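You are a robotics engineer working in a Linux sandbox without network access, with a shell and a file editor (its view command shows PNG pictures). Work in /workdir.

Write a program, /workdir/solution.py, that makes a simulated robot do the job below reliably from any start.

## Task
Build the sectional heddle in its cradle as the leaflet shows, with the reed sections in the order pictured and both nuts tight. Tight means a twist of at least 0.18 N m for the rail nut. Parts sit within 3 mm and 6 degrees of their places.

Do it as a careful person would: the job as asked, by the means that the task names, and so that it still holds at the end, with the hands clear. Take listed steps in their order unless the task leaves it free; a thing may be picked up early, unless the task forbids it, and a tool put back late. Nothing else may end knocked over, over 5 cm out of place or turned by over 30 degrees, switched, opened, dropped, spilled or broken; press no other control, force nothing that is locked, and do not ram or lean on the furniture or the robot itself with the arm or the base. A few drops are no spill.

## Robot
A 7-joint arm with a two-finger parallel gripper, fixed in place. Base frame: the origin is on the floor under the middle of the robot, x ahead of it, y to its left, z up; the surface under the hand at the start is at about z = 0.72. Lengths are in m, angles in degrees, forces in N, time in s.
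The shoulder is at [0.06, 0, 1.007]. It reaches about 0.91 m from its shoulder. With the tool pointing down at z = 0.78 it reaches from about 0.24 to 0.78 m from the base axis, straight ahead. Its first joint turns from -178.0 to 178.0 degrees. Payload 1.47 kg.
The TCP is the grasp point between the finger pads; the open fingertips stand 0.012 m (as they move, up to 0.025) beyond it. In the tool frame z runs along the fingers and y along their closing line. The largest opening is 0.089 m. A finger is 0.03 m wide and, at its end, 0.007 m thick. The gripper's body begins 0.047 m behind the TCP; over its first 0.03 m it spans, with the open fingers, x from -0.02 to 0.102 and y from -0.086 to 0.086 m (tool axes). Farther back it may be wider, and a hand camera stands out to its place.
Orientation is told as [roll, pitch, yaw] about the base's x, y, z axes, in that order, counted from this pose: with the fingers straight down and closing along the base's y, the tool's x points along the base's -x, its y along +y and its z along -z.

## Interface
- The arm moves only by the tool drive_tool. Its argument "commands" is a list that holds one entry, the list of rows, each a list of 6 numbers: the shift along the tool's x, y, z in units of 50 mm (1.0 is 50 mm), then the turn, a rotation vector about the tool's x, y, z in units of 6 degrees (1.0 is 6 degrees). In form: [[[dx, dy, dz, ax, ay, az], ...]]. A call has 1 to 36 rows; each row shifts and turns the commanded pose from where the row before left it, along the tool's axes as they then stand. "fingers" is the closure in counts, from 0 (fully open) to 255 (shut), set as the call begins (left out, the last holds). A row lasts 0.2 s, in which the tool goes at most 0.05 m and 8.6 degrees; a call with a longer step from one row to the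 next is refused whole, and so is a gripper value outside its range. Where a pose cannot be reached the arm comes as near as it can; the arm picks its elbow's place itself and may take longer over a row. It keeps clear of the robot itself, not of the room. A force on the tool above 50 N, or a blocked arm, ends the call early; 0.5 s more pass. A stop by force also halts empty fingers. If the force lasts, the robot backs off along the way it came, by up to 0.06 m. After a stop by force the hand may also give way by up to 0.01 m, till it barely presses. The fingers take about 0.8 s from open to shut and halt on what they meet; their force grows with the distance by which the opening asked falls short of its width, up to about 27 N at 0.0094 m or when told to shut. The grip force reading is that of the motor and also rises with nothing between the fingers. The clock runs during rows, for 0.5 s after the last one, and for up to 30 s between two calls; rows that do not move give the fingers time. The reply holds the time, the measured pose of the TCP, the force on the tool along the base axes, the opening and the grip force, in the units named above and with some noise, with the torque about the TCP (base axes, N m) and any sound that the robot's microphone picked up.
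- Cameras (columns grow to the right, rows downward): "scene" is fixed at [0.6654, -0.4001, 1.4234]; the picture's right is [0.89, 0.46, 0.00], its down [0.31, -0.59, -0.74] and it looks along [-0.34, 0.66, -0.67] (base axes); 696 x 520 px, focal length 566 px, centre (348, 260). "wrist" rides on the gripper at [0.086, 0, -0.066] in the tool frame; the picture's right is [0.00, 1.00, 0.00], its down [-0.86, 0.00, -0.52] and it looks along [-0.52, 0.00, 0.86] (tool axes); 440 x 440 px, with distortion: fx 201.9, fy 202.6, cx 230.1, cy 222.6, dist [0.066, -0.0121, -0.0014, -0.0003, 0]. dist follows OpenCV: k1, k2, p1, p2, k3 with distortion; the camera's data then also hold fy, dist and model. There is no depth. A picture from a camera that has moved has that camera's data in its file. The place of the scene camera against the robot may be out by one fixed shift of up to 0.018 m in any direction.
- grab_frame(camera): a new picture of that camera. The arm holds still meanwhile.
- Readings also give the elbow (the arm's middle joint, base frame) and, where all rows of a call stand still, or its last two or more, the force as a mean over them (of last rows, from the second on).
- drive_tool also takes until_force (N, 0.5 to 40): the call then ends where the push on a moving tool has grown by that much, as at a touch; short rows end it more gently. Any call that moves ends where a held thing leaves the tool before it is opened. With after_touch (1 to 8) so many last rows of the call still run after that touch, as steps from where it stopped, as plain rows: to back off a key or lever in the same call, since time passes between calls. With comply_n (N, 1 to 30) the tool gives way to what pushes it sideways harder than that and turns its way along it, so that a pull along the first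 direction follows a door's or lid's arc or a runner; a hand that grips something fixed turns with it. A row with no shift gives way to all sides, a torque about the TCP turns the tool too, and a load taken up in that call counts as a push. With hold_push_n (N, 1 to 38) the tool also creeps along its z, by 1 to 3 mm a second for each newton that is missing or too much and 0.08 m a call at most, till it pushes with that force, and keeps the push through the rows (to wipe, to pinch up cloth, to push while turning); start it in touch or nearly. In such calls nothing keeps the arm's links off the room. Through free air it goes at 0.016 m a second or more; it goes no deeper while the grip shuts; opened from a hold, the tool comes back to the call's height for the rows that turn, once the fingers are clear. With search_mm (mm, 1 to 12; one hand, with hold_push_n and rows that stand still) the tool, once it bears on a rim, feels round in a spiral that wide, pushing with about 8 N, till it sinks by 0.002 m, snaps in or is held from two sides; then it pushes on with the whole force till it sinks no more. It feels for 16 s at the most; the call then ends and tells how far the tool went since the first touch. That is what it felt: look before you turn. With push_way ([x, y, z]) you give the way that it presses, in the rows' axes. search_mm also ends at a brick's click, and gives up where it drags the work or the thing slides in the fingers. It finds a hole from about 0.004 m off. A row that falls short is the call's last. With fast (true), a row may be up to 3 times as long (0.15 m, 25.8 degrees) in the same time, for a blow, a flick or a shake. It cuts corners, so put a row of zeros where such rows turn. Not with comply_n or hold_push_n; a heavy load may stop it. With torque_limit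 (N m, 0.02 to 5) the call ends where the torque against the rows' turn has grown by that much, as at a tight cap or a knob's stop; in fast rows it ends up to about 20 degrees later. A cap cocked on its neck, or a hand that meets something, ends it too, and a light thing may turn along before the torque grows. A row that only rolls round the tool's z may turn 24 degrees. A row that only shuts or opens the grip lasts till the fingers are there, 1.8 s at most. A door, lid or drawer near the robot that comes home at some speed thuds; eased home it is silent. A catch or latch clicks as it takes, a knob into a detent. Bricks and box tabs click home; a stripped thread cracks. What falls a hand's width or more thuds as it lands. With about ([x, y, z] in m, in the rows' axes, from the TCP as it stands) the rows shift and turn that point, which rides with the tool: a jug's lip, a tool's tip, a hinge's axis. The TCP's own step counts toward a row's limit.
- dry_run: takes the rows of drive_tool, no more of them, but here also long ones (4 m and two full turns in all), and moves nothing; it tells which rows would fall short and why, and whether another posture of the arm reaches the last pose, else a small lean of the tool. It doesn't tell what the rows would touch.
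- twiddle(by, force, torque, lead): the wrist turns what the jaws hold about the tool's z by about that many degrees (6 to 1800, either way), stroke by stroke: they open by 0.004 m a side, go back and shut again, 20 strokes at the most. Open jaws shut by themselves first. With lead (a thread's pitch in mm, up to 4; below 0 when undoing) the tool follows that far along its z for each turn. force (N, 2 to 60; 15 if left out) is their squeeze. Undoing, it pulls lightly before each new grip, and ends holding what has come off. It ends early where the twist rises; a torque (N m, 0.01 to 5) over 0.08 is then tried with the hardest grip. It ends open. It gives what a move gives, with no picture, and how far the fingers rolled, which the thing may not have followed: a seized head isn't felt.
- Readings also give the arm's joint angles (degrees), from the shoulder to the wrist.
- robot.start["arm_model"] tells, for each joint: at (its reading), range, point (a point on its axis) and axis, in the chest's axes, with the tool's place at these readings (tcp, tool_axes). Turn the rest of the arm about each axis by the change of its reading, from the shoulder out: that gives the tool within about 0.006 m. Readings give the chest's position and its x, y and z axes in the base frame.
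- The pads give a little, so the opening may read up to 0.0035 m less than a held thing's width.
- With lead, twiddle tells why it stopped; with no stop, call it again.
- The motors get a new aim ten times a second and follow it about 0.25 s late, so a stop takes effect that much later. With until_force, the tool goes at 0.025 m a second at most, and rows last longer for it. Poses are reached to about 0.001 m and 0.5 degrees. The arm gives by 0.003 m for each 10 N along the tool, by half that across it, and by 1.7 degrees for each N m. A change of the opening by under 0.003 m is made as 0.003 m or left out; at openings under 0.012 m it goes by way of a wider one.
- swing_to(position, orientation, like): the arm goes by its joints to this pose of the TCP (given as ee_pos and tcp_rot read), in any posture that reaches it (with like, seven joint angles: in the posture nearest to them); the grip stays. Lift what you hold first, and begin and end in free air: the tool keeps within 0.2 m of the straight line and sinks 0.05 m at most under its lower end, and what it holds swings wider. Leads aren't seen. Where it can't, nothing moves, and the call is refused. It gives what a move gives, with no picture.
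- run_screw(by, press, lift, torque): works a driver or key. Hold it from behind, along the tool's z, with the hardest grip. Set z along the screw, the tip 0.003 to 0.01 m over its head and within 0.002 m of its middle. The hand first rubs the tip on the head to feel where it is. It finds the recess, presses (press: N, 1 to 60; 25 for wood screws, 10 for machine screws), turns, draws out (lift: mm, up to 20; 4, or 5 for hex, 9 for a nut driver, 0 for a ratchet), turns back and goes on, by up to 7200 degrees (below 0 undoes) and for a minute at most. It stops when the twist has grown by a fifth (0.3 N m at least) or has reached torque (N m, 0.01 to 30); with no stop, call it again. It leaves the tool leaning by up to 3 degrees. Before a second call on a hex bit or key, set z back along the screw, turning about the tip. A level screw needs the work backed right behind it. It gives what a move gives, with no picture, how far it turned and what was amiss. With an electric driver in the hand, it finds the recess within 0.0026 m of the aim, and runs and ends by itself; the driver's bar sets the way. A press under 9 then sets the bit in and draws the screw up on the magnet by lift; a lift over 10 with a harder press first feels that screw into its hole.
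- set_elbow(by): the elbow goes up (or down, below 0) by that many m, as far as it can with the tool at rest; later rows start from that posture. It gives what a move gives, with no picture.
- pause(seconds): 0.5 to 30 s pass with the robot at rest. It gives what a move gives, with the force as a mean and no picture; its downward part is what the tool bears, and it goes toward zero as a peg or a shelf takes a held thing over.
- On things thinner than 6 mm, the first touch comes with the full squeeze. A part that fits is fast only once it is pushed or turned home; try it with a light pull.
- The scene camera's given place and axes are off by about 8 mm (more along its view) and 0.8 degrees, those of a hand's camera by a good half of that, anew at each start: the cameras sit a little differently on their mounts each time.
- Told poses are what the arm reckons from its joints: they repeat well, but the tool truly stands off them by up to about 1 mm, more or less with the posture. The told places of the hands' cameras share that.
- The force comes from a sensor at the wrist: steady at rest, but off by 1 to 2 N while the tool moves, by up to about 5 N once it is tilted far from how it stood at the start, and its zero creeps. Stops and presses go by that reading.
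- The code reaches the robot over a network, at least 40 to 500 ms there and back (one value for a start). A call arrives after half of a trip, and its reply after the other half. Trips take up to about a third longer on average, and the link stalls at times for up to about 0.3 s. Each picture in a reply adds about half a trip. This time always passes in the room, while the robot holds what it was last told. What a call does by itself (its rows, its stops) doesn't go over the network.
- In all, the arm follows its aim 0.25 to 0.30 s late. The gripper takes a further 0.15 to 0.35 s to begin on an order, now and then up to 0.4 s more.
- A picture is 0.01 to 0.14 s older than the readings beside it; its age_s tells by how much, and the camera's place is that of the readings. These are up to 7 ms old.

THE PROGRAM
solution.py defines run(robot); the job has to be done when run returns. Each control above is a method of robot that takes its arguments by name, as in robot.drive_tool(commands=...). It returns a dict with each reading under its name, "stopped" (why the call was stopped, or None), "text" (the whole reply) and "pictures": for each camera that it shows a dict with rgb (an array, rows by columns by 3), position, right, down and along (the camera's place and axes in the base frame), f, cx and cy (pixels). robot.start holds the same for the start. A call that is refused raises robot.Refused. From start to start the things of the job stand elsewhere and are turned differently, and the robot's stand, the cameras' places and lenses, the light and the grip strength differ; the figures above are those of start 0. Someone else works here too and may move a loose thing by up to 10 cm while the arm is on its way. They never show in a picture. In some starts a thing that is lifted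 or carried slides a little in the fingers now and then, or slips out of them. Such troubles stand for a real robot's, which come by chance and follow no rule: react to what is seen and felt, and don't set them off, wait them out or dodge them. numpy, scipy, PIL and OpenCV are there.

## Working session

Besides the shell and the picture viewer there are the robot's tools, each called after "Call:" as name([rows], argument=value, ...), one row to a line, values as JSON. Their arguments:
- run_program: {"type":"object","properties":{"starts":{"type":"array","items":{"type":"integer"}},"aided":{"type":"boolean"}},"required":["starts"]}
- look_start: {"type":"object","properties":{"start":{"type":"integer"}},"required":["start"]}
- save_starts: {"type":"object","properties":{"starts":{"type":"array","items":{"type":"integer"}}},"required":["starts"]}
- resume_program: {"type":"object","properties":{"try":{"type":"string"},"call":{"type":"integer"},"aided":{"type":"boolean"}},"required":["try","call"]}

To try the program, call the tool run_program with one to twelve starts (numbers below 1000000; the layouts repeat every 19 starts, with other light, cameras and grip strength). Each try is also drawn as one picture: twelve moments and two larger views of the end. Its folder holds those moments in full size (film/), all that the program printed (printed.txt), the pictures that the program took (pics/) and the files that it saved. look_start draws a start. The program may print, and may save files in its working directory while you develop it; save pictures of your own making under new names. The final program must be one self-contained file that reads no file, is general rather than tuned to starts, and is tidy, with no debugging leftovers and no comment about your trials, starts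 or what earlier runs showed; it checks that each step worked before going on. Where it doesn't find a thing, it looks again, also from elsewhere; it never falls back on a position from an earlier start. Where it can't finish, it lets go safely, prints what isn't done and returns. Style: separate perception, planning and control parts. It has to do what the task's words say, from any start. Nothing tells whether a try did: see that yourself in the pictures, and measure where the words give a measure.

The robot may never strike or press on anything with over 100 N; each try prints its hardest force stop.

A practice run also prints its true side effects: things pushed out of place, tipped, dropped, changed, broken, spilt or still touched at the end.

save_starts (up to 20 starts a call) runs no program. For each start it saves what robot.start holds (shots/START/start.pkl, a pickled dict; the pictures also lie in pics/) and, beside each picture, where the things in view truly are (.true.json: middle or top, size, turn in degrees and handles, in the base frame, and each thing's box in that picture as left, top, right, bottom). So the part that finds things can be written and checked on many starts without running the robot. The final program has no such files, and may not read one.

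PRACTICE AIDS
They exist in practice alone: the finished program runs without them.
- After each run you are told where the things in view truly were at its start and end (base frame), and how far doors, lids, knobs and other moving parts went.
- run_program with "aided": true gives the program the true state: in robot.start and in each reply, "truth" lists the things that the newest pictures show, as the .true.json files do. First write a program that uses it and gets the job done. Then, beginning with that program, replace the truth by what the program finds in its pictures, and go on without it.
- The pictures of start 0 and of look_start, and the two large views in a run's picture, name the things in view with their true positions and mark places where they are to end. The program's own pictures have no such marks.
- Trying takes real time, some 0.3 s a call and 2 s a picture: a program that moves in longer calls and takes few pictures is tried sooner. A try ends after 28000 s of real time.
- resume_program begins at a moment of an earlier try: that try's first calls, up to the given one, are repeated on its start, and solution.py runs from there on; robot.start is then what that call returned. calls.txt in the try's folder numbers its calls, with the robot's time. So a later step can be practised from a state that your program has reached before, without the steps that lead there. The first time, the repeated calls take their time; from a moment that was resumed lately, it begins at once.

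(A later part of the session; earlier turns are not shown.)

```bash
cd /workdir && sed -n 1,300p src/e_plan.py
```

```text
# ======================================================================================
# Planning
# ======================================================================================

CRUISE_HEIGHT = 1.08


class Kinematics:
    """The arm's joints, for telling which poses it reaches with its elbow up."""

    def __init__(self, start):
        model = start["arm_model"]
        chest = frame(np.array(start["chest axes"]).T, start["chest position"])
        self.zero, self.limits = np.array(model["at"]) * DEG, np.array(model["range"]) * DEG
        self.points = moved(chest, model["point"])
        self.axes = unit(np.array(model["axis"]) @ chest[:3, :3].T)
        self.tool = chest @ frame(Rotation.from_matrix(np.array(model["tool_axes"]).T).as_matrix(), model["tcp"])
        self.shoulder = self.points[0]

    def forward(self, joints):
        pose, axes, points = np.eye(4), [], []
        for axis, point, angle in zip(self.axes, self.points, joints - self.zero):
            axes.append(pose[:3, :3] @ axis)
            points.append(moved(pose, point))
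            spin = cv2.Rodrigues(axis * angle)[0]
            pose = pose @ frame(spin, point - spin @ point)
        pose = pose @ self.tool
        return pose, np.c_[np.cross(axes, pose[:3, 3] - np.array(points)), axes].T

    def solve(self, pose):
        """Joint angles for the pose, or None if it is out of reach."""
        out = pose[:2, 3] - self.shoulder[:2]
        bearing = np.arctan2(out[1], out[0])
        joints = np.array([bearing, 20 * DEG, 0, 100 * DEG, 0, 60 * DEG, wrap(bearing - heading(pose))])
        used = [0, 1, 3, 4, 5, 6]
        for _ in range(30):
            now, jacobian = self.forward(joints)
            miss = np.r_[pose[:3, 3] - now[:3, 3], cv2.Rodrigues(pose[:3, :3] @ now[:3, :3].T)[0].ravel()]
            if norm(miss) < 5e-4:
                return wrap(joints)
            jacobian = jacobian[:, used]
            step = np.linalg.solve(jacobian.T @ jacobian + 1e-4 * np.eye(6), jacobian.T @ miss)
            joints[used] += step / max(1, np.abs(step).max() / 0.4)
        return None

    def reaches(self, pose, least_bend=40 * DEG):
        joints = self.solve(pose)
        return (joints is not None and joints[3] > least_bend and joints[5] > 12 * DEG
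                and (np.minimum(joints - self.limits[:, 0], self.limits[:, 1] - joints) > 15 * DEG).all())

    def spin(self, start, end):
        """How far the hand turns about the vertical on the way from one set of joint angles to another."""
        yaws = np.unwrap([attitude(self.forward(joints)[0])[2] for joints in np.linspace(start, end, 9)])
        return yaws[-1] - yaws[0]

    def drawn_in(self, pose):
        """The pose, shifted toward the robot as far as is needed to reach it."""
        inward = unit(self.shoulder[:2] - pose[:2, 3])
        for step in np.arange(0, 0.25, 0.01):
            nearer = shift(*(inward * step)) @ pose
            joints = self.solve(nearer)
            if joints is not None and joints[3] > 38 * DEG:
                return nearer
        return pose


def hand_pose(place, yaw=0.0, tilt=0.0):
    """The tool pointing down at a place. At yaw 0 its camera is on the place's -x side; a tilt raises the camera."""
    return place @ turn("z", yaw) @ TOOL_DOWN @ turn("y", tilt)


def slant(tool):
    return np.pi - lean(tool)


def attitude(tool):
    """How the hand is turned: its tilt from plumb as a level rotation vector, then its yaw."""
    _, _, z, w = Rotation.from_matrix((tool @ inv(TOOL_DOWN))[:3, :3]).as_quat()
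    yaw = wrap(2 * np.arctan2(z, w))
    return np.r_[untwist(tool @ inv(turn("z", yaw) @ TOOL_DOWN))[3:5], yaw]


def bearing_of(pose):
    return np.arctan2(pose[1, 3], pose[0, 3])


def lookout_pose(bearing):
    """A high view on one side of the robot."""
    return hand_pose(turn("z", bearing) @ shift(0.42, 0, CRUISE_HEIGHT), -90 * DEG)


def survey_poses(cradle, variant):
    """Views along the table from both ends, varied enough to calibrate the hand's camera."""
    cradle = cradle @ shift(0.025 * np.sin(2.4 * variant), 0.02 * (np.cos(2.4 * variant) - 1))
    stations = [(-0.31, -0.04, 0.20, 0, 15), (-0.17, 0.02, 0.18, 0, -18), (-0.06, 0.06, 0.23, 0, 22),
                (0.06, 0.06, 0.23, 0, 22), (0.05, -0.09, 0.18, 0, 15), (0.22, 0.0, 0.19, 0, 0),
                (0.26, -0.04, 0.21, -90, 0), (0.31, -0.04, 0.20, 180, 15), (0.17, 0.02, 0.18, 180, -18),
                (-0.02, -0.08, 0.18, 180, 20), (-0.22, 0.0, 0.19, 180, 0), (-0.22, -0.04, 0.21, -90, 0)]
    return [hand_pose(cradle @ shift(x, y, z), yaw * DEG, tilt * DEG) for x, y, z, yaw, tilt in stations]


def inspection_poses(cradle):
    """Slanting views of the heddle's front."""
    return [hand_pose(cradle @ shift(-side * 0.08, -0.09, 0.18), (90 - side * 55) * DEG, -10 * DEG) for side in (-1, 1)]


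def turning(start, end, spin):
    """The change of the hand's attitude, with the yaw going the way round that is nearest to the spin."""
    change = attitude(end) - attitude(start)
    return np.r_[change[:2], spin + wrap(change[2] - spin)]


def poses_along(start, end, shares, spin=0.0):
    """The hand's poses at these shares of the straight way."""
    attitudes = attitude(start) + np.outer(shares, turning(start, end, spin))
    origins = start[:3, 3] + np.outer(shares, (end - start)[:3, 3])
    return [twist(np.r_[origin, x, y, 0]) @ turn("z", yaw) @ TOOL_DOWN for origin, (x, y, yaw) in zip(origins, attitudes)]


def row_shares(start, end, step, spin):
    """The share of the way that is done after each row, eased at both ends."""
    *tilt, yaw = turning(start, end, spin)
    length = max(distance(start, end) / step, (norm(tilt) + abs(yaw)) / (8 * DEG))
    speeds = np.r_[0.25, 0.6, np.ones(int(np.ceil(length)) - 1), 0.6, 0.25] if length > 0.5 else np.ones(1)
    return np.cumsum(speeds) / speeds.sum()


def line(start, end, step, spin=0.0):
    return poses_along(start, end, row_shares(start, end, step, spin), spin)


class Terrain:
    """How high the things stand over each spot of the table, in the table's own axes."""

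    CELL, HALF = 1.5 * MM, np.array([0.7, 0.45])

    def __init__(self, origin, parts):
        self.to_table, self.grown = inv(origin), {}
        self.heights = np.full((2 * self.HALF[::-1] / self.CELL).astype(int), -1, np.float32)
        for part in parts:
            for solid in part.shape.solids:
                self._add(self.to_table @ part.pose, solid)

    def _add(self, pose, solid):
        corners, planes = moved(pose, solid.corners), solid.planes @ inv(pose)
        cells = self.cells(corners)
        mask = np.zeros(np.ptp(cells, axis=0)[::-1] + 1, np.uint8)
        cells = np.argwhere(cv2.fillConvexPoly(mask, cv2.convexHull(cells - cells.min(0)), 1))[:, ::-1] + cells.min(0)
        roofs = planes[planes[:, 2] > 0.15]
        tops = (-((cells * self.CELL - self.HALF) @ roofs[:, :2].T + roofs[:, 3]) / roofs[:, 2]).min(1)
        np.maximum.at(self.heights, (cells[:, 1], cells[:, 0]), np.minimum(tops, corners[:, 2].max()))

    def cells(self, points):
        cells = ((points[:, :2] + self.HALF) / self.CELL).round()
        return np.clip(cells, 0, np.array(self.heights.shape[::-1]) - 1).astype(np.int32)

    def height(self, points):
        """How far the lowest of the points is above the table."""
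        return moved(self.to_table, points)[:, 2].min()

    def overlap(self, points, margin):
        """How far the points have to rise to keep the margin from all things."""
        if margin not in self.grown:
            size = 2 * round(margin / self.CELL) + 1
            self.grown[margin] = cv2.dilate(self.heights, cv2.getStructuringElement(cv2.MORPH_ELLIPSE, (size, size)))
        points = moved(self.to_table, points)
        columns, rows = self.cells(points).T
        return (self.grown[margin][rows, columns] + margin - points[:, 2]).max()

    def room(self, points):
        """The margin that the points keep to the sides, in coarse steps; half of it will do from above."""
        for margin in np.array([14, 8, 4, 2]) * MM * (self.height(points) > 0.3 * MM):
            if margin and self.overlap(points, margin) < margin / 2 + 0.5 * MM:
                return margin
        return 0.0

    def route(self, start, end, step, spin, cloud):
        """Rows that rise from the start, cross over all things and finish at or above the end."""
        shares = np.r_[0, row_shares(start, end, step, spin)]
        fine = np.interp(np.arange(3 * len(shares) - 2) / 3, np.arange(len(shares)), shares)
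        needs = []
        for pose in poses_along(start, end, fine, spin):
            points = moved(pose, cloud)
            needs.append(pose[2, 3] + max(0, self.overlap(points, 14 * MM), 20 * MM - self.height(points)))
        rows = np.arange(len(shares))
        needs = (np.array(needs) - np.maximum(np.abs(rows[:, None] - np.arange(len(fine)) / 3) - 0.7, 0) * step).max(1)
        heights = np.minimum(np.maximum.accumulate(needs), np.maximum.accumulate(needs[::-1])[::-1])
        poses = [shift(z=z - pose[2, 3]) @ pose for z, pose in zip(heights, poses_along(start, end, shares, spin))]
        return line(start, poses[0], step) + poses[1:]


class Grip:
    """A way to hold a part: the tool's pose in the part's frame, and how much the choice is disliked.

    The hand comes down the place's z axis, tilted; the place lies between the pads, this deep from their tips."""

    most_roll = 36 * DEG

    def __init__(self, place, width, depth, tilt, cost=0.0, aside=0.0, slack=14 * MM):
        self.pads = np.array([aside, 0, fingertip(width) - depth])
        self.tool = hand_pose(place, 0, tilt) @ shift(*-self.pads)
        self.width, self.opening, self.tilt, self.cost = width, round(min(width + slack, FULL_OPENING), 3), tilt, cost

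    @property
    def cloud(self):
        return hand_cloud(self.opening, self.width)

    def clears(self, shape):
        """Whether only the pads touch the part."""
        points = moved(inv(self.tool), shape.cloud)
        return all(solid.clearance(points).min() > 2 * MM for solid in [*HAND_BODY, HAND_CAMERA, *finger_solids(self.opening)])


def top_grip(x, z, width, depth, yaw, tilt=0.0, cost=0.0):
    return Grip(shift(z=z) @ turn("z", yaw) @ shift(x), width, depth, tilt, cost + abs(tilt) / (5 * DEG) + (tilt < 0))


@functools.lru_cache(maxsize=None)
def grips_for(shape):
    """Grips from the part's top, the cheapest first."""
    ends, around = (0, np.pi), np.arange(24) * 15 * DEG
    tilts = np.array([0, 8, 14, -10, 20, 26, 32, -20]) * DEG
    if shape is REED:
        grips = [top_grip(0, 93 * MM, REED_THICKNESS, 11 * MM, yaw, tilt) for yaw in ends for tilt in tilts]
    elif shape is STUDDED_RAIL:
        grips = [top_grip(x * MM, z * MM, RAIL_WIDTH, depth * MM, yaw, 0, abs(x) / 10 + cost)
                 for yaw in ends for x in (0, -20, 20, -40, 40, -60, 60) for z, depth, cost in ((16, 10, 0), (20, 6, 8))]
    elif shape is GROOVED_RAIL:
        grips = [top_grip(-x * MM, z * MM, RAIL_WIDTH, depth * MM, yaw, 0, cost + more)
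                 for yaw in ends for x, cost in ((62, 0), (80, 2), (30, 4), (0, 4))
                 for z, depth, more in ((12, 8, 0), (17, 5, 8))]
    elif shape is POST:
        grips = [top_grip(0, 64 * MM, 2 * POST_RADIUS, 12 * MM, yaw, tilt) for yaw in around for tilt in tilts]
    else:
        ways = [(0, tilt) for tilt in tilts] + list(itertools.product((-8, 8), tilts[:4]))
        grips = [top_grip(x * MM, 7.5 * MM + FINGER_WIDTH / 2 * np.sin(abs(tilt)), 2 * NUT_RADIUS, 5.5 * MM, yaw, tilt, abs(x) / 3)
                 for yaw in around for x, tilt in ways]
    return sorted(grips, key=lambda grip: grip.cost)


STRAIGHT_NUT_GRIPS = [grip for grip in grips_for(NUT) if not grip.cost]
ON_SIDE = turn("y", -np.pi / 2)
ON_FACE = turn("z", -np.pi / 2) @ ON_SIDE
END_TO_END = ON_SIDE @ turn("z", np.pi / 2)


def low_grips(place, width, reach, cost=0.0):
    """Grips on a lying part, for which the fingertips' lowest corner goes this far under the place."""
    grips, half = [], FINGER_WIDTH / 2
    for yaw, tilt, slack in block((0, np.pi), np.array([-32, -20, -10, 0, 12, 24, 36, 45, 52, 58]) * DEG, (14 * MM, 6 * MM)):
        aside = reach * np.sin(tilt) - half * np.clip(tilt / (35 * DEG), -1, 1)
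        depth = (reach - half * abs(np.sin(tilt)) - aside * np.sin(tilt)) / np.cos(tilt)
        grips.append(Grip(place @ turn("z", yaw), width, depth, tilt, cost + 2 * (slack < 10 * MM), aside, slack))
    return grips


@functools.lru_cache(maxsize=None)
def fallen_grips_for(shape):
    """Grips on a part that has fallen over, the cheapest first. The table's columns: where along the part,
    how it lies, the width, the reach (all in millimetres) and the cost."""
    rolls = [(turn("z", angle * DEG) @ ON_SIDE, abs(angle) / 8) for angle in (0, -16, 16, -32, 32)]
    table = {REED: [(93, ON_FACE, 44, 2.5, 0), (54, ON_FACE, 42, 2.5, 2), (19, ON_FACE, 44, 2.5, 3),
                    (93, ON_SIDE, 8, 0, 0), (54, ON_SIDE, 4, 0, 2), (15, ON_SIDE, 8, 0, 3)],
             POST: [(z, lying, 18, 7 - cost, cost + (z == 39)) for z in (14, 39, 64) for lying, cost in rolls]
             + [(39, END_TO_END, 78, 7, 3)],
             NUT: [(7.5, ON_SIDE, 26, 9, 2), (6, END_TO_END, 12, 6, 3)]
             + [(7.5, turn("z", k * 30 * DEG) @ turn("x", np.pi), 26, 3, 0) for k in range(6)]}
    grips = [grip for z, lying, width, reach, cost in table.get(shape, [])
             for grip in low_grips(shift(z=z * MM) @ lying, width * MM, reach * MM, cost)]
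    if shape is NUT:
        grips += [Grip(shift(z=7.5 * MM) @ ON_SIDE @ turn("z", yaw), 2 * NUT_RADIUS, depth * MM, tilt * DEG, aside=aside * MM)
                  for yaw in (0, np.pi) for tilt, depth, aside in ((-32, 4.5, 0), (36, 3.5, 0), (45, 3, -1.5), (54, 3, -3))]
    return sorted((grip for grip in grips if grip.clears(shape)), key=lambda grip: grip.cost)


PRESSES = sorted((Grip(turn("z", k * np.pi / 4), 0, 0, tilt * DEG, abs(tilt) / 10, -np.sign(tilt) * FINGER_WIDTH / 2, 0)
                  for k in range(8) for tilt in (0, 15, -15, 30, 45)), key=lambda press: press.cost)


def way_in(tool):
    """The direction from which open fingers come: from as nearly above as their pads allow."""
    return unit(np.eye(3)[2] - tool[2, 1] * tool[:3, 1])


class Plan:
    """How a part gets to its seat: the grip, its turn on the seat and the side from which it comes down."""

    def __init__(self, part, grip, seat, turned, aside):
        self.part, self.grip, self.seat, self.turned, self.aside = part, grip, seat, turned, aside

    def tool_at(self, offset=np.eye(4)):
        """The tool's pose that puts the held part at this offset from its seat."""
        return self.seat.pose @ offset @ self.turned @ inv(self.part.pose)

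    def offset_at(self, tool):
        return inv(self.seat.pose) @ tool @ self.part.pose @ inv(self.turned)


class Drag:
    """How shut fingertips that press on a part take it along: their pose on the part, and their way."""
```

```bash
cd /workdir && sed -n 300,549p src/e_plan.py
```

```text
    """How shut fingertips that press on a part take it along: their pose on the part, and their way."""

    def __init__(self, part, tool, way):
        self.part, self.tool, self.way = part, tool, way
        self.opening, self.cloud = 0.0, hand_cloud(0.0)


class Fork:
    """How open fingers that lean along the toppled studded rail stand it up: they keep a spot of a stud
    between them while the rail rolls on its edge. Their poses are in the rail's frame."""

    opening, depth, edge, most_roll = 20 * MM, 22 * MM, shift(0, -11 * MM, 2 * MM), 55 * DEG

    def __init__(self, part, spot, forward, along, flip):
        roll = np.arctan2(part.pose[2, 1], part.pose[2, 2])
        way, self.part, self.tools = -(turn("x", -roll - forward) @ turn("y", along))[:3, 2], part, []
        for angle in np.linspace(0, roll, 13):
            pose = self.edge @ turn("x", -angle) @ inv(self.edge)
            across = flip * unit(np.cross(way, pose[:3, 2]))
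            tool = frame(np.c_[np.cross(across, way), across, way], moved(pose, spot))
            self.tools.append(tool @ shift(z=self.depth - fingertip(self.opening)))
        self.tools.append(pose @ shift(0, -45 * MM, 2 * MM) @ inv(pose) @ self.tools[-1])
        self.tool, self.cloud, self.cost = self.tools[0], hand_cloud(self.opening), -spot[2] / (20 * MM) - abs(along) / (3 * DEG)


def alike(a, b):
    difference = untwist(inv(a) @ b)
    return norm(difference[:3]) < 6 * MM and norm(difference[3:]) < 18 * DEG


def on_table(points):
    """Whether points in the cradle's frame lie over the stretch of the table that may be used."""
    return np.abs(points[:, 0]).max() < 0.44 and points[:, 1].min() > -0.16


def gap_between(a, b):
    return cKDTree(moved(a.pose, a.shape.cloud[::5])).query(moved(b.pose, b.shape.cloud[::5]))[0].min()


def summit(shape, pose):
    """The spot on top of a lying part, over its middle."""
    points = moved(pose, shape.cloud)
    over = points[norm((points - moved(pose, shape.middle))[:, :2], axis=1) < 5 * MM]
    return shift(*moved(pose, shape.middle)[:2], over[:, 2].max())


class Planner:
    """Chooses grips that are clear of all things and within reach, both where a part is and where it goes."""

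    def __init__(self, kinematics, bench):
        self.kinematics, self.bench, self.failed_poses = kinematics, bench, []

    def terrain(self, without=None):
        return Terrain(self.bench.origin, [part for part in self.bench.others(without) if not part.held])

    def final_terrain(self, without):
        """The table as it will be when only the nuts are left to fit."""
        seats = [seat for seat in self.bench.seats() if seat.shape is not NUT]
        staying = [part for part in self.bench.others(without) if part.name not in {seat.name for seat in seats}]
        return Terrain(self.bench.origin, staying + seats)

    def strain(self, tool, grip, terrain, rise):
        """How awkward it is to bring the hand to this pose from a little higher; infinite if it cannot be done."""
        roll = np.arcsin(min(abs(tool[2, 1]), 1))
        if slant(tool) > 62 * DEG or roll > grip.most_roll or abs(moved(terrain.to_table @ tool, [0, 0, -0.3])[0]) > 0.56:
            return np.inf
        points = moved(tool, grip.cloud)
        room = terrain.room(points)
        if room and roll > 3 * DEG:
            room = min(room, *[terrain.room(points + way_in(tool) * back) for back in (10 * MM, 35 * MM)])
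        if not (room and self.kinematics.reaches(tool) and self.kinematics.reaches(shift(z=rise) @ tool, 30 * DEG)):
            return np.inf
        return 12 * MM / room + (slant(tool) / (30 * DEG)) ** 2

    def usable(self, grips, pose, terrain):
        """Those of the grips that can be taken on a part at this pose, with their costs."""
        for grip in grips:
            strain = self.strain(pose @ grip.tool, grip, terrain, 45 * MM)
            if strain < np.inf and not any(alike(pose @ grip.tool, failed) for failed in self.failed_poses):
                yield grip, grip.cost + strain

    def aside(self, seat):
        """A reed comes down a little away from its neighbour."""
        xs = [moved(inv(seat.pose), reed.pose[:3, 3]) for reed in self.bench.shaped(REED) if seat.shape is REED]
        return shift(x=-4 * MM * sum(np.sign(x[0]) for x in xs if 30 * MM < norm(x) < 60 * MM))

    def turns(self, seat, grip):
        """The part's possible turns on the seat, with their costs. The camera should look along the heddle."""
        if seat.shape.is_round:
            x, y = grip.tool[:2, 1].round(6) + 0.0
            flips = [np.eye(4)] + [POST.flip] * (seat.shape is POST and grip not in grips_for(POST))
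            return [(flip @ turn("z", k * np.pi / 4 + np.arctan2(x, y)), 2 * (k % 4 > 0)) for k in range(8) for flip in flips]
        return [(turned, 3 * (seat.shape is REED and (turned @ grip.tool)[0, 0] > 0))
                for turned in (np.eye(4), turn("z", np.pi))]

    def out_of_sight(self, seat, tool, part):
        """Whether other things hide the seat from the hand's camera."""
        mouth, eye = moved(seat.pose, [[0, 0, seat.guided + 5 * MM]]), (tool @ CAMERA_ON_TOOL)[:3, 3]
        return any(solid.hides(moved(inv(other.pose), mouth), moved(inv(other.pose), eye), 0)[0]
                   for other in self.bench.others(part) for solid in other.shape.solids)

    def choose(self, part, grips, seats, hand):
        """The best plan for bringing the part to one of the seats, or None."""
        terrain, best, least = self.terrain(part), None, np.inf
        for grip, cost in self.usable(grips, part.pose, terrain):
            if grip.cost + 2 > least:
                break
            tool = part.pose @ grip.tool
            for seat in seats:
                for turned, dislike in self.turns(seat, grip):
                    there = seat.reached @ turned @ grip.tool
                    total = cost + dislike + np.abs(wrap(np.diff([heading(x) for x in (hand, tool, there)]))).sum() / np.pi
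                    total += distance(tool, there) / 0.2 * (len(seats) > 1)
                    if total + 0.8 < least and abs(there[2, 1]) < 0.05:
                        total += self.strain(there, grip, terrain, seat.guided + 20 * MM)
                        total += 15 * (len(seats) > 1 and self.out_of_sight(seat, there, part))
                        if total < least:
                            best, least = Plan(part, grip, seat, turned, self.aside(seat)), total
        return best

    def fitting(self, part, seat, hand):
        """A plan that brings the part to its place in the heddle, or None."""
        grips = grips_for(part.shape)
        if part.shape is NUT:
            grips = STRAIGHT_NUT_GRIPS if part.standing else grips + fallen_grips_for(NUT)
        return self.choose(part, sorted(grips, key=lambda grip: grip.cost), [seat], hand)

    def awkward(self, nut):
        """Whether a standing nut could not be gripped straight when its turn comes."""
        return nut.standing and not any(self.usable(STRAIGHT_NUT_GRIPS, nut.pose, self.final_terrain(nut)))

    def clearings(self, part, rests, margin, drop=0.0):
        """Seats on free spots of the table for a part that rests in one of these ways, the nearest first."""
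        cradle, terrain, seats = self.bench.shaped(CRADLE)[0], self.terrain(part), []
        for rest in rests:
            points = moved(rest, part.shape.cloud)
            rest = shift(*-moved(rest, part.shape.middle)[:2], drop - points[:, 2].min()) @ rest
            points = moved(rest, part.shape.cloud)
            for x, y in itertools.product(np.arange(-0.39, 0.4, 0.03), np.arange(-0.145, 0.11, 0.015)):
                if on_table(points + (x, y, 0)) and terrain.overlap(moved(cradle.pose, points + (x, y, 0)), margin) < 0:
                    seats.append(Seat(part.name, part.shape, cradle, shift(x, y) @ rest))
        return sorted(seats, key=lambda seat: distance(seat.pose, part.pose))

    def free_slots(self, part):
        terrain = self.terrain(part)
        return [slot for slot in self.bench.slots() if terrain.overlap(moved(slot.pose, [[0, 0, 20 * MM]]), 4 * MM) < 0]

    def stands(self, part):
        """Free spots of the table where the part can stand till it is gripped from its top."""
        rests = [turn("z", k * np.pi / 4) for k in range(4 if part.shape is REED else 1)]
        terrain = self.final_terrain(part) if part.shape in (NUT, GROOVED_RAIL) else self.terrain(part)
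        grips = [grip for grip in grips_for(part.shape) if not grip.cost]
        seats = self.clearings(part, rests, 24 * MM)
        return [seat for seat in seats[::1 + len(seats) // 50]
                if any(self.usable(grips[::1 + len(grips) // 9], seat.pose, terrain))]

    def relocation(self, part, hand, clear_of=None):
        """A plan that brings a standing part to a better spot, well away from another if that is given; or None."""
        seats = [seat for seat in self.stands(part) if not clear_of or gap_between(seat, clear_of) > gap_between(part, clear_of) + 30 * MM]
        return self.choose(part, grips_for(part.shape), seats, hand)

    def laying(self, part, usable, holders, hand):
        """A plan that lays a part down so that it can be brought to one of the holders next, or None."""
        terrain = self.terrain(part)
        good = [grip for grip in fallen_grips_for(part.shape) if grip.cost < 2 and any(
            self.strain(seat.reached @ turned @ grip.tool, grip, terrain, seat.guided + 20 * MM) < 8
            for seat in holders for turned, _ in self.turns(seat, grip) if abs((turned @ grip.tool)[2, 1]) < 0.05)]
        rests = [turn("z", k * np.pi / 4) @ inv(ON_FACE if part.shape is REED else ON_SIDE) for k in range(8)]
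        drop = 8 * MM * (part.shape is NUT and part.pose[2, 2] < -0.7)
        for seat in self.clearings(part, rests, 16 * MM, drop) if good else []:
            if any(cost < 8 for _, cost in self.usable(good, shift(z=-drop) @ seat.pose, terrain)):
                plan = self.choose(part, usable, [seat], hand)
                if plan:
                    return plan
        return None

    def righting(self, part, seat, hand):
        """A plan that stands a fallen part up, or else lays it down where that can be done next; or None."""
        usable = [grip for grip, _ in self.usable(fallen_grips_for(part.shape), part.pose, self.terrain(part))]
        if not usable:
            return None
        if part.shape is NUT:
            return self.laying(part, usable, [seat], hand)
        for holders in [self.free_slots] * (part.shape is REED) + [self.stands]:
            seats = holders(part)
            plan = self.choose(part, usable, seats, hand) or self.laying(part, usable, seats[:12], hand)
            if plan:
                return plan
        return None

    def slides(self, part, flat, terrain):
        """The shifts over the table that take a part, without climbing anything, to where it lies flat."""
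        propped, landed = moved(part.pose, part.shape.cloud), moved(flat, part.shape.cloud)
        limit = max(terrain.overlap(propped, 0), 0) + 1.5 * MM
        for angle in np.arange(16) * np.pi / 8:
            for length in np.arange(1, 25) * 5 * MM:
                way = self.bench.origin[:3, :2] @ (length * np.cos(angle), length * np.sin(angle))
                if not on_table(moved(terrain.to_table, landed + way)):
                    break
                if terrain.overlap(landed + way, 0) < 0:
                    yield way
                elif terrain.overlap(propped + way, 0) > limit:
                    break

    def dragging(self, part):
        """A drag that takes a hemmed-in part to where the fingers have room, or None."""
        shape, terrain = part.shape, self.terrain(part)
        flat = put_down(shape, part.pose, self.bench.origin, np.abs(part.pose[2, :2 if shape in (REED, POST) else 3]).argmax())
        grips = [grip for grip in grips_for(shape) + fallen_grips_for(shape)
                 if grip.cost <= 2 and (flat @ grip.tool)[2, 2] < -0.95 and not grip.tilt]
        rooms = [(max([terrain.room(moved(shift(*way) @ flat @ grip.tool, grip.cloud)) for grip in grips[:12]], default=0), way)
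                 for way in self.slides(part, flat, terrain)]
        for _, way in sorted((x for x in rooms if x[0] > 3 * MM), key=lambda x: 12 * MM / x[0] + norm(x[1]) / (25 * MM)):
            start, end = summit(shape, part.pose), shift(*way) @ summit(shape, flat)
            for press in PRESSES:
                tools = [spot @ frame(self.bench.origin[:3, :3]) @ press.tool for spot in np.linspace(start, end, 3)]
                if all(self.strain(tool, press, terrain, 45 * MM) < np.inf for tool in tools):
                    return Drag(part, inv(part.pose) @ tools[0], way)
        return None

    def tipping(self, rail):
        """A fork that stands the toppled studded rail up, or None."""
        terrain = self.terrain(rail)
        forks = [Fork(rail, (x, 0, z * MM), forward * DEG, along * DEG, flip)
                 for x, z, forward, along, flip in itertools.product(span(STUD_X), (70, 80, 90), (0, 12, 24), (-50, -40, 40, 50), (-1, 1))]
        ways = [(cost + max(self.strain(rail.pose @ tool, fork, terrain, 0) for tool in fork.tools[1::3]), fork)
                for fork, cost in self.usable(forks, rail.pose, terrain)]
        cost, fork = min(ways, key=lambda way: way[0], default=(np.inf, None))
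        return fork if cost < np.inf else None

    def making_room(self, part, hand):
        """A plan that takes a loose neighbour away from the part, or None."""
        movable = [other for other in self.bench.loose() if other is not part and other.standing and other.shape in (NUT, GROOVED_RAIL)]
        for other in sorted(movable, key=lambda other: gap_between(part, other)):
            plan = gap_between(part, other) < 50 * MM and self.relocation(other, hand, part)
            if plan:
                return plan
        return None

    def next_step(self, part, seat, hand):
        """What to do next to get the part to its seat: a plan, a drag, a fork, or None."""
        if part.shape is STUDDED_RAIL and lean(part.pose) > 30 * DEG:
            return self.tipping(part)
        plan = self.fitting(part, seat, hand) or (not part.standing and self.righting(part, seat, hand))
        if plan:
            return plan
        grips = grips_for(part.shape) + fallen_grips_for(part.shape)
        hemmed_in = not any(self.usable(grips, part.pose, self.terrain(part)))
        drag = not (part.standing and part.shape in (REED, POST)) and self.dragging(part)
        return (hemmed_in and drag) or self.making_room(part, hand) or (not part.standing and drag)
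```

```bash
cd /workdir && cat src/f_control.py
```

```text
# ======================================================================================
# Control: the arm
# ======================================================================================

STROKE = 110 * DEG


class Setback(Exception):
    """A step did not work out and has to be tried afresh."""


class Arm:
    """Moves the hand in base coordinates and takes pictures."""

    def __init__(self, robot):
        self.robot, self.reply = robot, robot.start
        self.kinematics = Kinematics(robot.start)
        self.hand_camera, self.room_camera = Camera(True), Camera(False)
        self.aim, self.held_width = self.pose, None

    @property
    def pose(self):
        axes = Rotation.from_euler("xyz", self.reply["tcp_rot"], degrees=True).as_matrix()
        return frame(axes @ TOOL_DOWN[:3, :3], self.reply["ee_pos"])

    @property
    def gap(self):
        return float(np.clip(self.reply["finger_gap"], 0, FULL_OPENING))

    @property
    def force(self):
        return np.array(self.reply["wrist_force"])

    @property
    def torque(self):
        return np.array(self.reply["ft_torque"])

    @property
    def holding(self):
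        return self.held_width is not None and abs(self.gap - self.held_width) < 3.5 * MM

    def drive(self, rows, **options):
        """One call. Tells whether it was stopped, and raises if that was not asked for or the load is gone."""
        try:
            self.reply = self.robot.drive_tool(commands=[np.round(rows, 6).tolist()], **options)
        except self.robot.Refused as refusal:
            raise Setback(f"a move was refused ({refusal})") from None
        stopped = self.reply["stopped"]
        if self.held_width and not self.holding:
            self.aim = self.pose
            raise Setback("the part is not in the fingers")
        if stopped and not {"until_force", "hold_push_n", "torque_limit"} & set(options):
            self.aim = self.pose
            raise Setback(f"the move ended early ({stopped})")
        if not options and norm(self.force) > 15:
            self.aim = self.pose
            raise Setback("the hand presses on something")
        return bool(stopped)

    def follow(self, path, rest=0, **options):
        """Drives through the poses, one a row, then stands for some rows. Tells whether a touch ended it."""
        path = list(path)
        path += [path[-1] if path else self.aim] * rest
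        while path:
            chunk, path = path[:36], path[36:]
            touched = self.drive([untwist(inv(a) @ b) / spreads(50, 50, 50, 6, 6, 6)
                                  for a, b in zip([self.aim] + chunk, chunk)], **options)
            start, self.aim = self.aim, chunk[-1]
            if touched:
                way = unit(self.aim[:3, 3] - start[:3, 3])
                self.aim = shift(*(way * (way @ (self.pose - self.aim)[:3, 3]))) @ self.aim
            miss = untwist(inv(self.aim) @ self.pose)
            if norm(miss[:3]) > 6 * MM or norm(miss[3:]) > 2.5 * DEG:
                self.aim = self.pose
                if not options:
                    raise Setback("the arm falls short of its aim")
            if touched:
                return True
            path = [self.aim @ inv(chunk[-1]) @ pose for pose in path]
        return False

    def spin_to(self, target):
        """About what turn round the vertical leads to the target, the way that the last joint allows."""
        joints = self.kinematics.solve(target)
        if joints is None or distance(self.aim, target) + norm(turning(self.aim, target, 0)) * 0.1 < 0.03:
            return 0.0
        return self.kinematics.spin(np.array(self.reply["joint angles"]) * DEG, joints)

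    def move(self, target, step=0.01, rest=0):
        self.follow(line(self.aim, target, step), rest)

    def rise(self, height, rest=0):
        self.move(shift(z=height) @ self.aim, 0.015, rest)

    def feel(self, targets, force, rest=0):
        """Slow straight moves that end at a touch. Tells whether they did."""
        path = []
        for start, end in zip([self.aim] + targets, targets):
            count = int(np.ceil(distance(start, end) / (5 * MM)))
            path += poses_along(start, end, np.arange(1, count + 1) / count)
        return self.follow(path, rest, until_force=force)

    def sink(self, depth, force, rest=0):
        return self.feel([shift(z=-depth) @ self.aim], force, rest)

    def open(self, gap):
        counts = np.interp(gap / MM, [0, 18.8, 29.6, 36.8, 54, 71.6, 88.8], [255, 200, 170, 150, 100, 50, 0])
        self.held_width = None
        self.follow([], 3, fingers=int(round(counts)))

    def close(self, width):
        self.held_width = width
        self.follow([], 5, fingers=255)

    def twiddle(self, torque, pitch):
        """Turns a nut down its thread for a while, stroke by stroke."""
        self.held_width = None
        self.reply = self.robot.twiddle(by=1800, force=15, torque=torque, lead=pitch / MM)
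        self.aim = self.pose

    def roll(self, angle, rows, **options):
        return self.follow([self.aim @ turn("z", angle * (k + 1) / rows) for k in range(rows)], **options)

    def wring(self, width, torque, rows):
        """One clockwise stroke with the hardest grip. Tells whether the torque was reached."""
        back = -(STROKE / 2 + self.reply["joint angles"][6] * DEG)
        self.roll(back, 1 + int(abs(back) / (20 * DEG)), rest=2)
        self.close(width)
        reached = self.roll(STROKE, rows, torque_limit=torque)
        self.open(width + 12 * MM)
        return reached

    def swing(self, target):
        """Rises, goes to a pose high over the table and arrives with the elbow up and the wrist bent down."""
        target = self.kinematics.drawn_in(shift(z=CRUISE_HEIGHT - target[2, 3]) @ target)
        joints = self.kinematics.solve(target)
        angles = Rotation.from_matrix(target[:3, :3] @ TOOL_DOWN[:3, :3].T).as_euler("xyz", degrees=True)
        with contextlib.suppress(Setback):
            self.move(self.kinematics.drawn_in(shift(z=max(0, CRUISE_HEIGHT - self.aim[2, 3])) @ self.aim), 0.015)
        if abs(bearing_of(target) - bearing_of(self.aim)) > 90 * DEG:
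            self.swing(lookout_pose((bearing_of(target) + bearing_of(self.aim)) / 2))
        with contextlib.suppress(self.robot.Refused):
            if joints is not None:
                self.reply = self.robot.swing_to(position=target[:3, 3].tolist(), orientation=angles.tolist(),
                                                 like=(joints / DEG).tolist())
                self.aim = self.pose
        self.follow(line(self.aim, target, 0.03, self.spin_to(target)), 1)

    def raise_elbow(self):
        """The elbow wanders sideways over many moves; this puts it back on top."""
        if abs(self.reply["joint angles"][2]) > 30:
            print("   elbow", self.reply["joint angles"], self.reply["elbow"], self.reply["ee_pos"])  # DEV
            self.reply = self.robot.set_elbow(by=0.3)
            print("   elbow", self.reply["joint angles"], self.reply["elbow"], self.reply["ee_pos"], self.reply["time"])  # DEV

    def look(self):
        """A picture from the hand. The moves that follow are reckoned from the pose that it tells."""
        view = View(self.robot.grab_frame(camera="wrist")["pictures"]["wrist"], self.hand_camera, self.gap)
        self.aim = view.tool
        return view

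    def look_from_room(self):
        return View(self.robot.grab_frame(camera="scene")["pictures"]["scene"], self.room_camera, self.gap, self.pose)


# ======================================================================================
# Control: handling the parts
# ======================================================================================

HOVER, DRAG_FORCE = 3.5 * MM, 4
TIGHT_TORQUE, AMPLE_TORQUE, THREAD_PITCH = 0.18, 0.23, 1 * MM
NUDGES = [(0, 0, 0), (0, 0, 0), (1, 0, 0), (-1, 0, 0), (0, 1, 0), (0, -1, 0), (0, 0, 1), (0, 0, -1),
          (1, 1, 0), (-1, -1, 0), (1, -1, 0), (-1, 1, 0), (2, 0, 0), (-2, 0, 0)]


class Handler:
    """Picks parts up and fits them to their seats, by sight and by touch."""

    def __init__(self, arm, bench, planner):
        self.arm, self.bench, self.planner = arm, bench, planner
        self.hold = self.way_back = None

    def travel(self, target, rest=4):
        """Goes over all things to the target, or to a pose straight above it."""
        arm, step = self.arm, 0.025 if self.hold else 0.033
        cloud = hand_cloud(round(arm.gap + 1 * MM, 3))
        if self.hold:
            cloud = np.vstack([cloud, moved(self.hold.part.pose, self.hold.part.shape.cloud) + (0, 0, 5 * MM)])
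        arm.follow(self.planner.terrain().route(arm.aim, target, step, arm.spin_to(target), cloud), rest)

    def tour(self, poses):
        """Takes a picture from each pose, or from as near to it as the arm gets."""
        views = []
        for pose in poses:
            self.travel(self.arm.kinematics.drawn_in(pose), rest=5)
            self.arm.raise_elbow()
            views.append(self.arm.look())
        return views

    def watch(self):
        view = self.arm.look()
        self.hold.update(view, self.bench.parts)
        return view

    def size_up(self, plan):
        """Looks at a seat that the held part will hide, from where the hand will bring it."""
        self.arm.open(FULL_OPENING)
        pose = plan.seat.pose @ shift(z=plan.seat.guided + 15 * MM) @ plan.turned @ plan.grip.tool
        if not self.bench.confirm(plan.seat.base, self.tour([pose]), AT_KNOWN_HEIGHT):
            raise Setback(f"the {plan.seat.base.name} is not where it was")

    def approach(self, part, grip):
        """Goes near the grip's pose on a part and, if that is loose, checks its place from there."""
        overlap = self.planner.terrain().overlap(moved(self.arm.aim, grip.cloud), 4 * MM)
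        if overlap > 0:
            self.arm.rise(overlap)
        self.arm.open(grip.opening)
        back = way_in(part.pose @ grip.tool)
        self.travel(shift(*back * 45 * MM) @ part.pose @ grip.tool)
        self.arm.raise_elbow()
        view = self.arm.look()
        if part in self.bench.loose() and not self.bench.confirm(part, [view], AT_KNOWN_HEIGHT):
            self.bench.parts.remove(part)
            raise Setback(f"the {part.name} is not where it was")
        near = shift(*back * 35 * MM) @ part.pose @ grip.tool
        self.arm.move(shift(z=max(0, self.arm.aim[2, 3] - near[2, 3] - 10 * MM)) @ near)
        return near

    def reach(self, part, grip):
        """Brings the open fingers round a part and closes them. A grip that fails is not tried again."""
        near, target = self.approach(part, grip), part.pose @ grip.tool
        try:
            if self.arm.feel([near, target], 6):
                if distance(self.arm.aim, target) > 2 * MM:
                    raise Setback(f"the fingers met something on the way to the {part.name}")
                self.arm.rise(1.5 * MM)
            self.arm.close(grip.width)
        except Setback:
            self.planner.failed_poses.append(target)
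            self.bench.parts.remove(part)
            raise

    def pick(self, part, grip):
        arm = self.arm
        self.reach(part, grip)
        cradle, socket = self.bench.shaped(CRADLE)[0], {REED: TENON, POST: PEG_HEIGHT}.get(part.shape, 0.0)
        home = Seat(part.name, part.shape, cradle, inv(cradle.pose) @ part.pose, socket * part.standing)
        self.way_back = Plan(part, grip, home, np.eye(4), np.eye(4))
        if home.guided and part.shape is POST:
            self.bench.parts.append(Part("peg", PEG, part.pose))
        view = arm.look()
        print("   closed", arm.gap, untwist(inv(part.pose @ grip.tool) @ view.tool) / U)  # DEV
        self.hold = Hold(part, grip, view.tool)
        self.hold.update(view, self.bench.parts)
        arm.rise(30 * MM, 3)
        self.watch()

    def aim(self, plan, offset, tolerance):
        """Looks and corrects till the held part is at this offset from its seat."""
        swivel = np.clip(tolerance / plan.part.shape.ends.max(), 0.15 * DEG, 0.6 * DEG)
        for gain in 1.0, 0.7, 0.7, 0.7, 0.7, None:
            view = self.watch()
            self.bench.confirm(plan.seat.base, [view], NEARLY_KNOWN)
            miss = untwist(inv(offset) @ plan.offset_at(view.tool))
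            print("   miss", miss / U)  # DEV
            miss[3:] *= np.abs(miss[3:]) > [0.7 * DEG, max(swivel, 0.4 * DEG), swivel]
            if gain is None or (norm(miss[:2]) < tolerance and abs(miss[2]) < 3 * tolerance and not miss[3:].any()):
                return
            place = plan.seat.pose @ offset
            self.arm.move(place @ inv(twist(gain * miss)) @ inv(place) @ view.tool, rest=2)

    def heights_left(self, plan):
        """How far the two ends of the held part are above its seat."""
        offset = plan.offset_at(self.watch().tool)
        print("   left", untwist(offset) / U, self.arm.reply["wrist_force"], self.arm.reply["ft_torque"])  # DEV
        return moved(offset, plan.part.shape.ends)[:, 2]

    def bring(self, plan):
        """Carries the held part to just over its seat. A long part keeps higher, as its ends may droop."""
        arm, height = self.arm, plan.seat.guided + 12 * MM + 0.09 * plan.part.shape.ends.max()
        self.travel(plan.tool_at(plan.aside @ shift(z=height)))
        reached = plan.offset_at(arm.aim)[2, 3]
        if reached > height + 20 * MM:
            self.aim(plan, plan.aside @ shift(z=reached), 1.5 * MM)
            arm.feel([plan.tool_at(plan.aside @ shift(z=height))], 5, rest=2)
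        self.bench.confirm(plan.seat.base, [self.watch()], AT_KNOWN_HEIGHT)
        arm.move(plan.tool_at(shift(z=height - 5 * MM)))
        arm.move(plan.tool_at(shift(z=plan.seat.guided + HOVER)), rest=2)

    def pass_rim(self, plan):
        """Tells whether the held part sinks past the rim of its seat. A rail that lands on it with one end
        would swivel in the fingers, so it goes in small steps, and the wrist feels for the twist."""
        arm, torque, steps = self.arm, self.arm.torque, 5 if plan.part.shape in RAILS else 1
        for _ in range(steps):
            touched = arm.sink((HOVER + 8 * MM) / steps, 5, rest=1)
            print("   rim", (arm.torque - torque) @ arm.aim[:3, :3], arm.force) if steps > 1 else None  # DEV
            if plan.part.shape in RAILS and norm(arm.torque - torque) > 0.22:
                return False
            if touched:
                break
        return self.heights_left(plan).max() < plan.seat.guided - 4 * MM

    def press_home(self, plan):
        """Tells the height left, or None if the held part is held up; a nut goes as far as its thread.
        A cocked rail jams, so its higher end is brought down first. Slides along a part and the droop of its
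        ends are hard to see, so one that is well in and goes no further is taken to be home."""
        arm, shape = self.arm, plan.part.shape
        for force in 6, 12, 20:
            offset = plan.offset_at(arm.aim)
            left = moved(offset, shape.ends)[:, 2]
            if shape in RAILS and np.ptp(left) > 4 * MM:
                arm.move(plan.tool_at(upright(*offset[:2, 3], left.min() + 1 * MM, heading(offset))), 3 * MM)
            arm.sink(left.max() + 5 * MM, force)
            height = self.heights_left(plan).max()
            if shape is NUT:
                return height
            if height < (2 * MM if force == 6 else 9 * MM if shape is REED else 4.5 * MM):
                return 0.0
        return None

    def draw_off(self, plan, weight):
        """Lifts the held part off its seat, bit by bit so as not to take the heddle along."""
        arm = self.arm
        while (height := plan.seat.guided + HOVER - plan.offset_at(arm.aim)[2, 3]) > 1 * MM:
            arm.rise(min(height, 6 * MM), 3)
            print("   drawn off", weight, self.arm.force)  # DEV
            if -arm.force[2] > weight + 1.5:
                self.way_back = None
                raise Setback(f"the {plan.part.name} is stuck in its seat")

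    def insert(self, plan):
        """Fits the held part and tells the height left. Where it is held up, it tries a little aside."""
        self.bring(plan)
        for x, y, swivel in np.array(NUDGES) * (1.8 * MM if plan.part.shape is REED else 1.1 * MM):
            self.aim(plan, upright(x, y, plan.seat.guided + HOVER, swivel / STUD_X), 0.6 * MM)
            weight = -self.arm.force[2]
            left = self.press_home(plan) if self.pass_rim(plan) else None
            if left is not None:
                return left
            self.draw_off(plan, weight)
        raise Setback(f"the {plan.part.name} does not go in")

    def set_down(self, plan):
        """Lowers the held part on a spot that does not guide it. Tells the height left."""
        self.travel(shift(z=25 * MM) @ plan.tool_at())
        self.watch()
        self.arm.move(shift(z=max(20 * MM, self.arm.aim[2, 3] - plan.tool_at()[2, 3])) @ plan.tool_at())
        self.arm.feel([shift(z=-5 * MM) @ plan.tool_at()], 4)
        self.arm.rise(1 * MM)
        return 0.0

    def place(self, plan):
        left = self.insert(plan) if plan.seat.guided else self.set_down(plan)
        plan.part.pose, plan.part.held = shift(z=left) @ plan.seat.pose, False
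        self.hold = None

    def drag(self, drag):
        """Presses lightly on a part and takes it along. It has to be found anew afterwards."""
        arm, part = self.arm, drag.part
        near = self.approach(part, drag)
        arm.feel([near, shift(z=-6 * MM) @ part.pose @ drag.tool], DRAG_FORCE)
        self.bench.parts.remove(part)
        arm.follow(line(arm.aim, shift(*drag.way) @ arm.aim, 2.5 * MM), hold_push_n=DRAG_FORCE, push_way=(-arm.aim[2, :3]).tolist())
        arm.aim = arm.pose
        arm.rise(40 * MM)

    def tip(self, fork):
        """Stands the studded rail up by a stud, and draws that end back from what it has toppled off.
        It has to be found anew afterwards."""
        arm, rail = self.arm, fork.part
        near = self.approach(rail, fork)
        *rolling, drawn_back = [rail.pose @ tool for tool in fork.tools]
        self.planner.failed_poses.append(rolling[0])
        self.bench.parts.remove(rail)
        if not arm.feel([near, *rolling], 8):
            arm.close(2 * STUD_RADIUS)
            arm.feel([drawn_back], 8)
            arm.sink(25 * MM, 4)
            arm.open(fork.opening)
        arm.move(shift(*way_in(arm.aim) * 80 * MM) @ arm.aim)

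    def withdraw(self, part, grip):
        """Lets go, backs off and checks that the part has stayed, unless it was felt to be tight."""
        self.bench.parts.remove(part)
        self.arm.open(grip.opening)
        for rise in 45 * MM, 30 * MM:
            self.arm.rise(rise, 3)
            if part.tight or self.bench.shows(part, [self.arm.look()]):
                return self.bench.parts.append(part)
        raise Setback(f"the {part.name} did not stay in place")

    def wring_tight(self, grip):
        """Tells whether the nut is felt to be tight. Weak fingers slip short of the ample torque, but each
        further slow stroke still adds to the margin."""
        if not any(self.arm.wring(grip.width, TIGHT_TORQUE, 14) for _ in range(10)):
            return False
        for _ in range(10):
            if self.arm.wring(grip.width, AMPLE_TORQUE, 36):
                break
        return True

    def screw(self, nut, seat, grip):
        """Turns the nut between the fingers down till it is tight. Where the picture does not tell its height
        the fingers find out whether it is still there."""
        arm = self.arm
        for _ in range(6):
            arm.twiddle(AMPLE_TORQUE, THREAD_PITCH)
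            print("   twiddle", arm.reply["fingers rolled"], arm.reply["strokes"])  # DEV
            nut.pose = seat.pose @ shift(z=1.5 * MM)
            if not self.bench.confirm(nut, [arm.look()], ON_THREAD):
                nut.pose = seat.pose
            print("   nut at", untwist(inv(seat.pose) @ nut.pose) / U, untwist(inv(seat.pose) @ arm.aim @ inv(grip.tool)) / U)  # DEV
            height = max(0.0, (inv(seat.pose) @ nut.pose)[2, 3])
            nut.pose = seat.pose @ shift(z=height)
            place = upright(*nut.pose[:3, 3], heading(arm.aim) - heading(grip.tool))
            arm.move(shift(z=1.5 * MM) @ place @ grip.tool, rest=2)
            if height < 1.5 * MM and self.wring_tight(grip):
                nut.pose, nut.tight = seat.pose, True
                return
        raise Setback("the nut does not get tight")

    def let_go(self):
        """Puts a part that is still held back where it came from, or else lowers it, and frees the hand."""
        arm = self.arm
        with contextlib.suppress(Setback):
            if self.hold and arm.holding and self.way_back:
                self.place(self.way_back)
        with contextlib.suppress(Setback):
            if self.hold and arm.holding:
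                arm.sink(0.2, 5)
        if self.hold:
            self.bench.parts.remove(self.hold.part)
        self.hold = None
        with contextlib.suppress(Setback):
            arm.open(min(max(arm.gap, arm.held_width or 0) + 12 * MM * bool(arm.held_width), FULL_OPENING))
            arm.rise(max(0.0, self.bench.origin[2, 3] + 0.19 - arm.aim[2, 3]))
```

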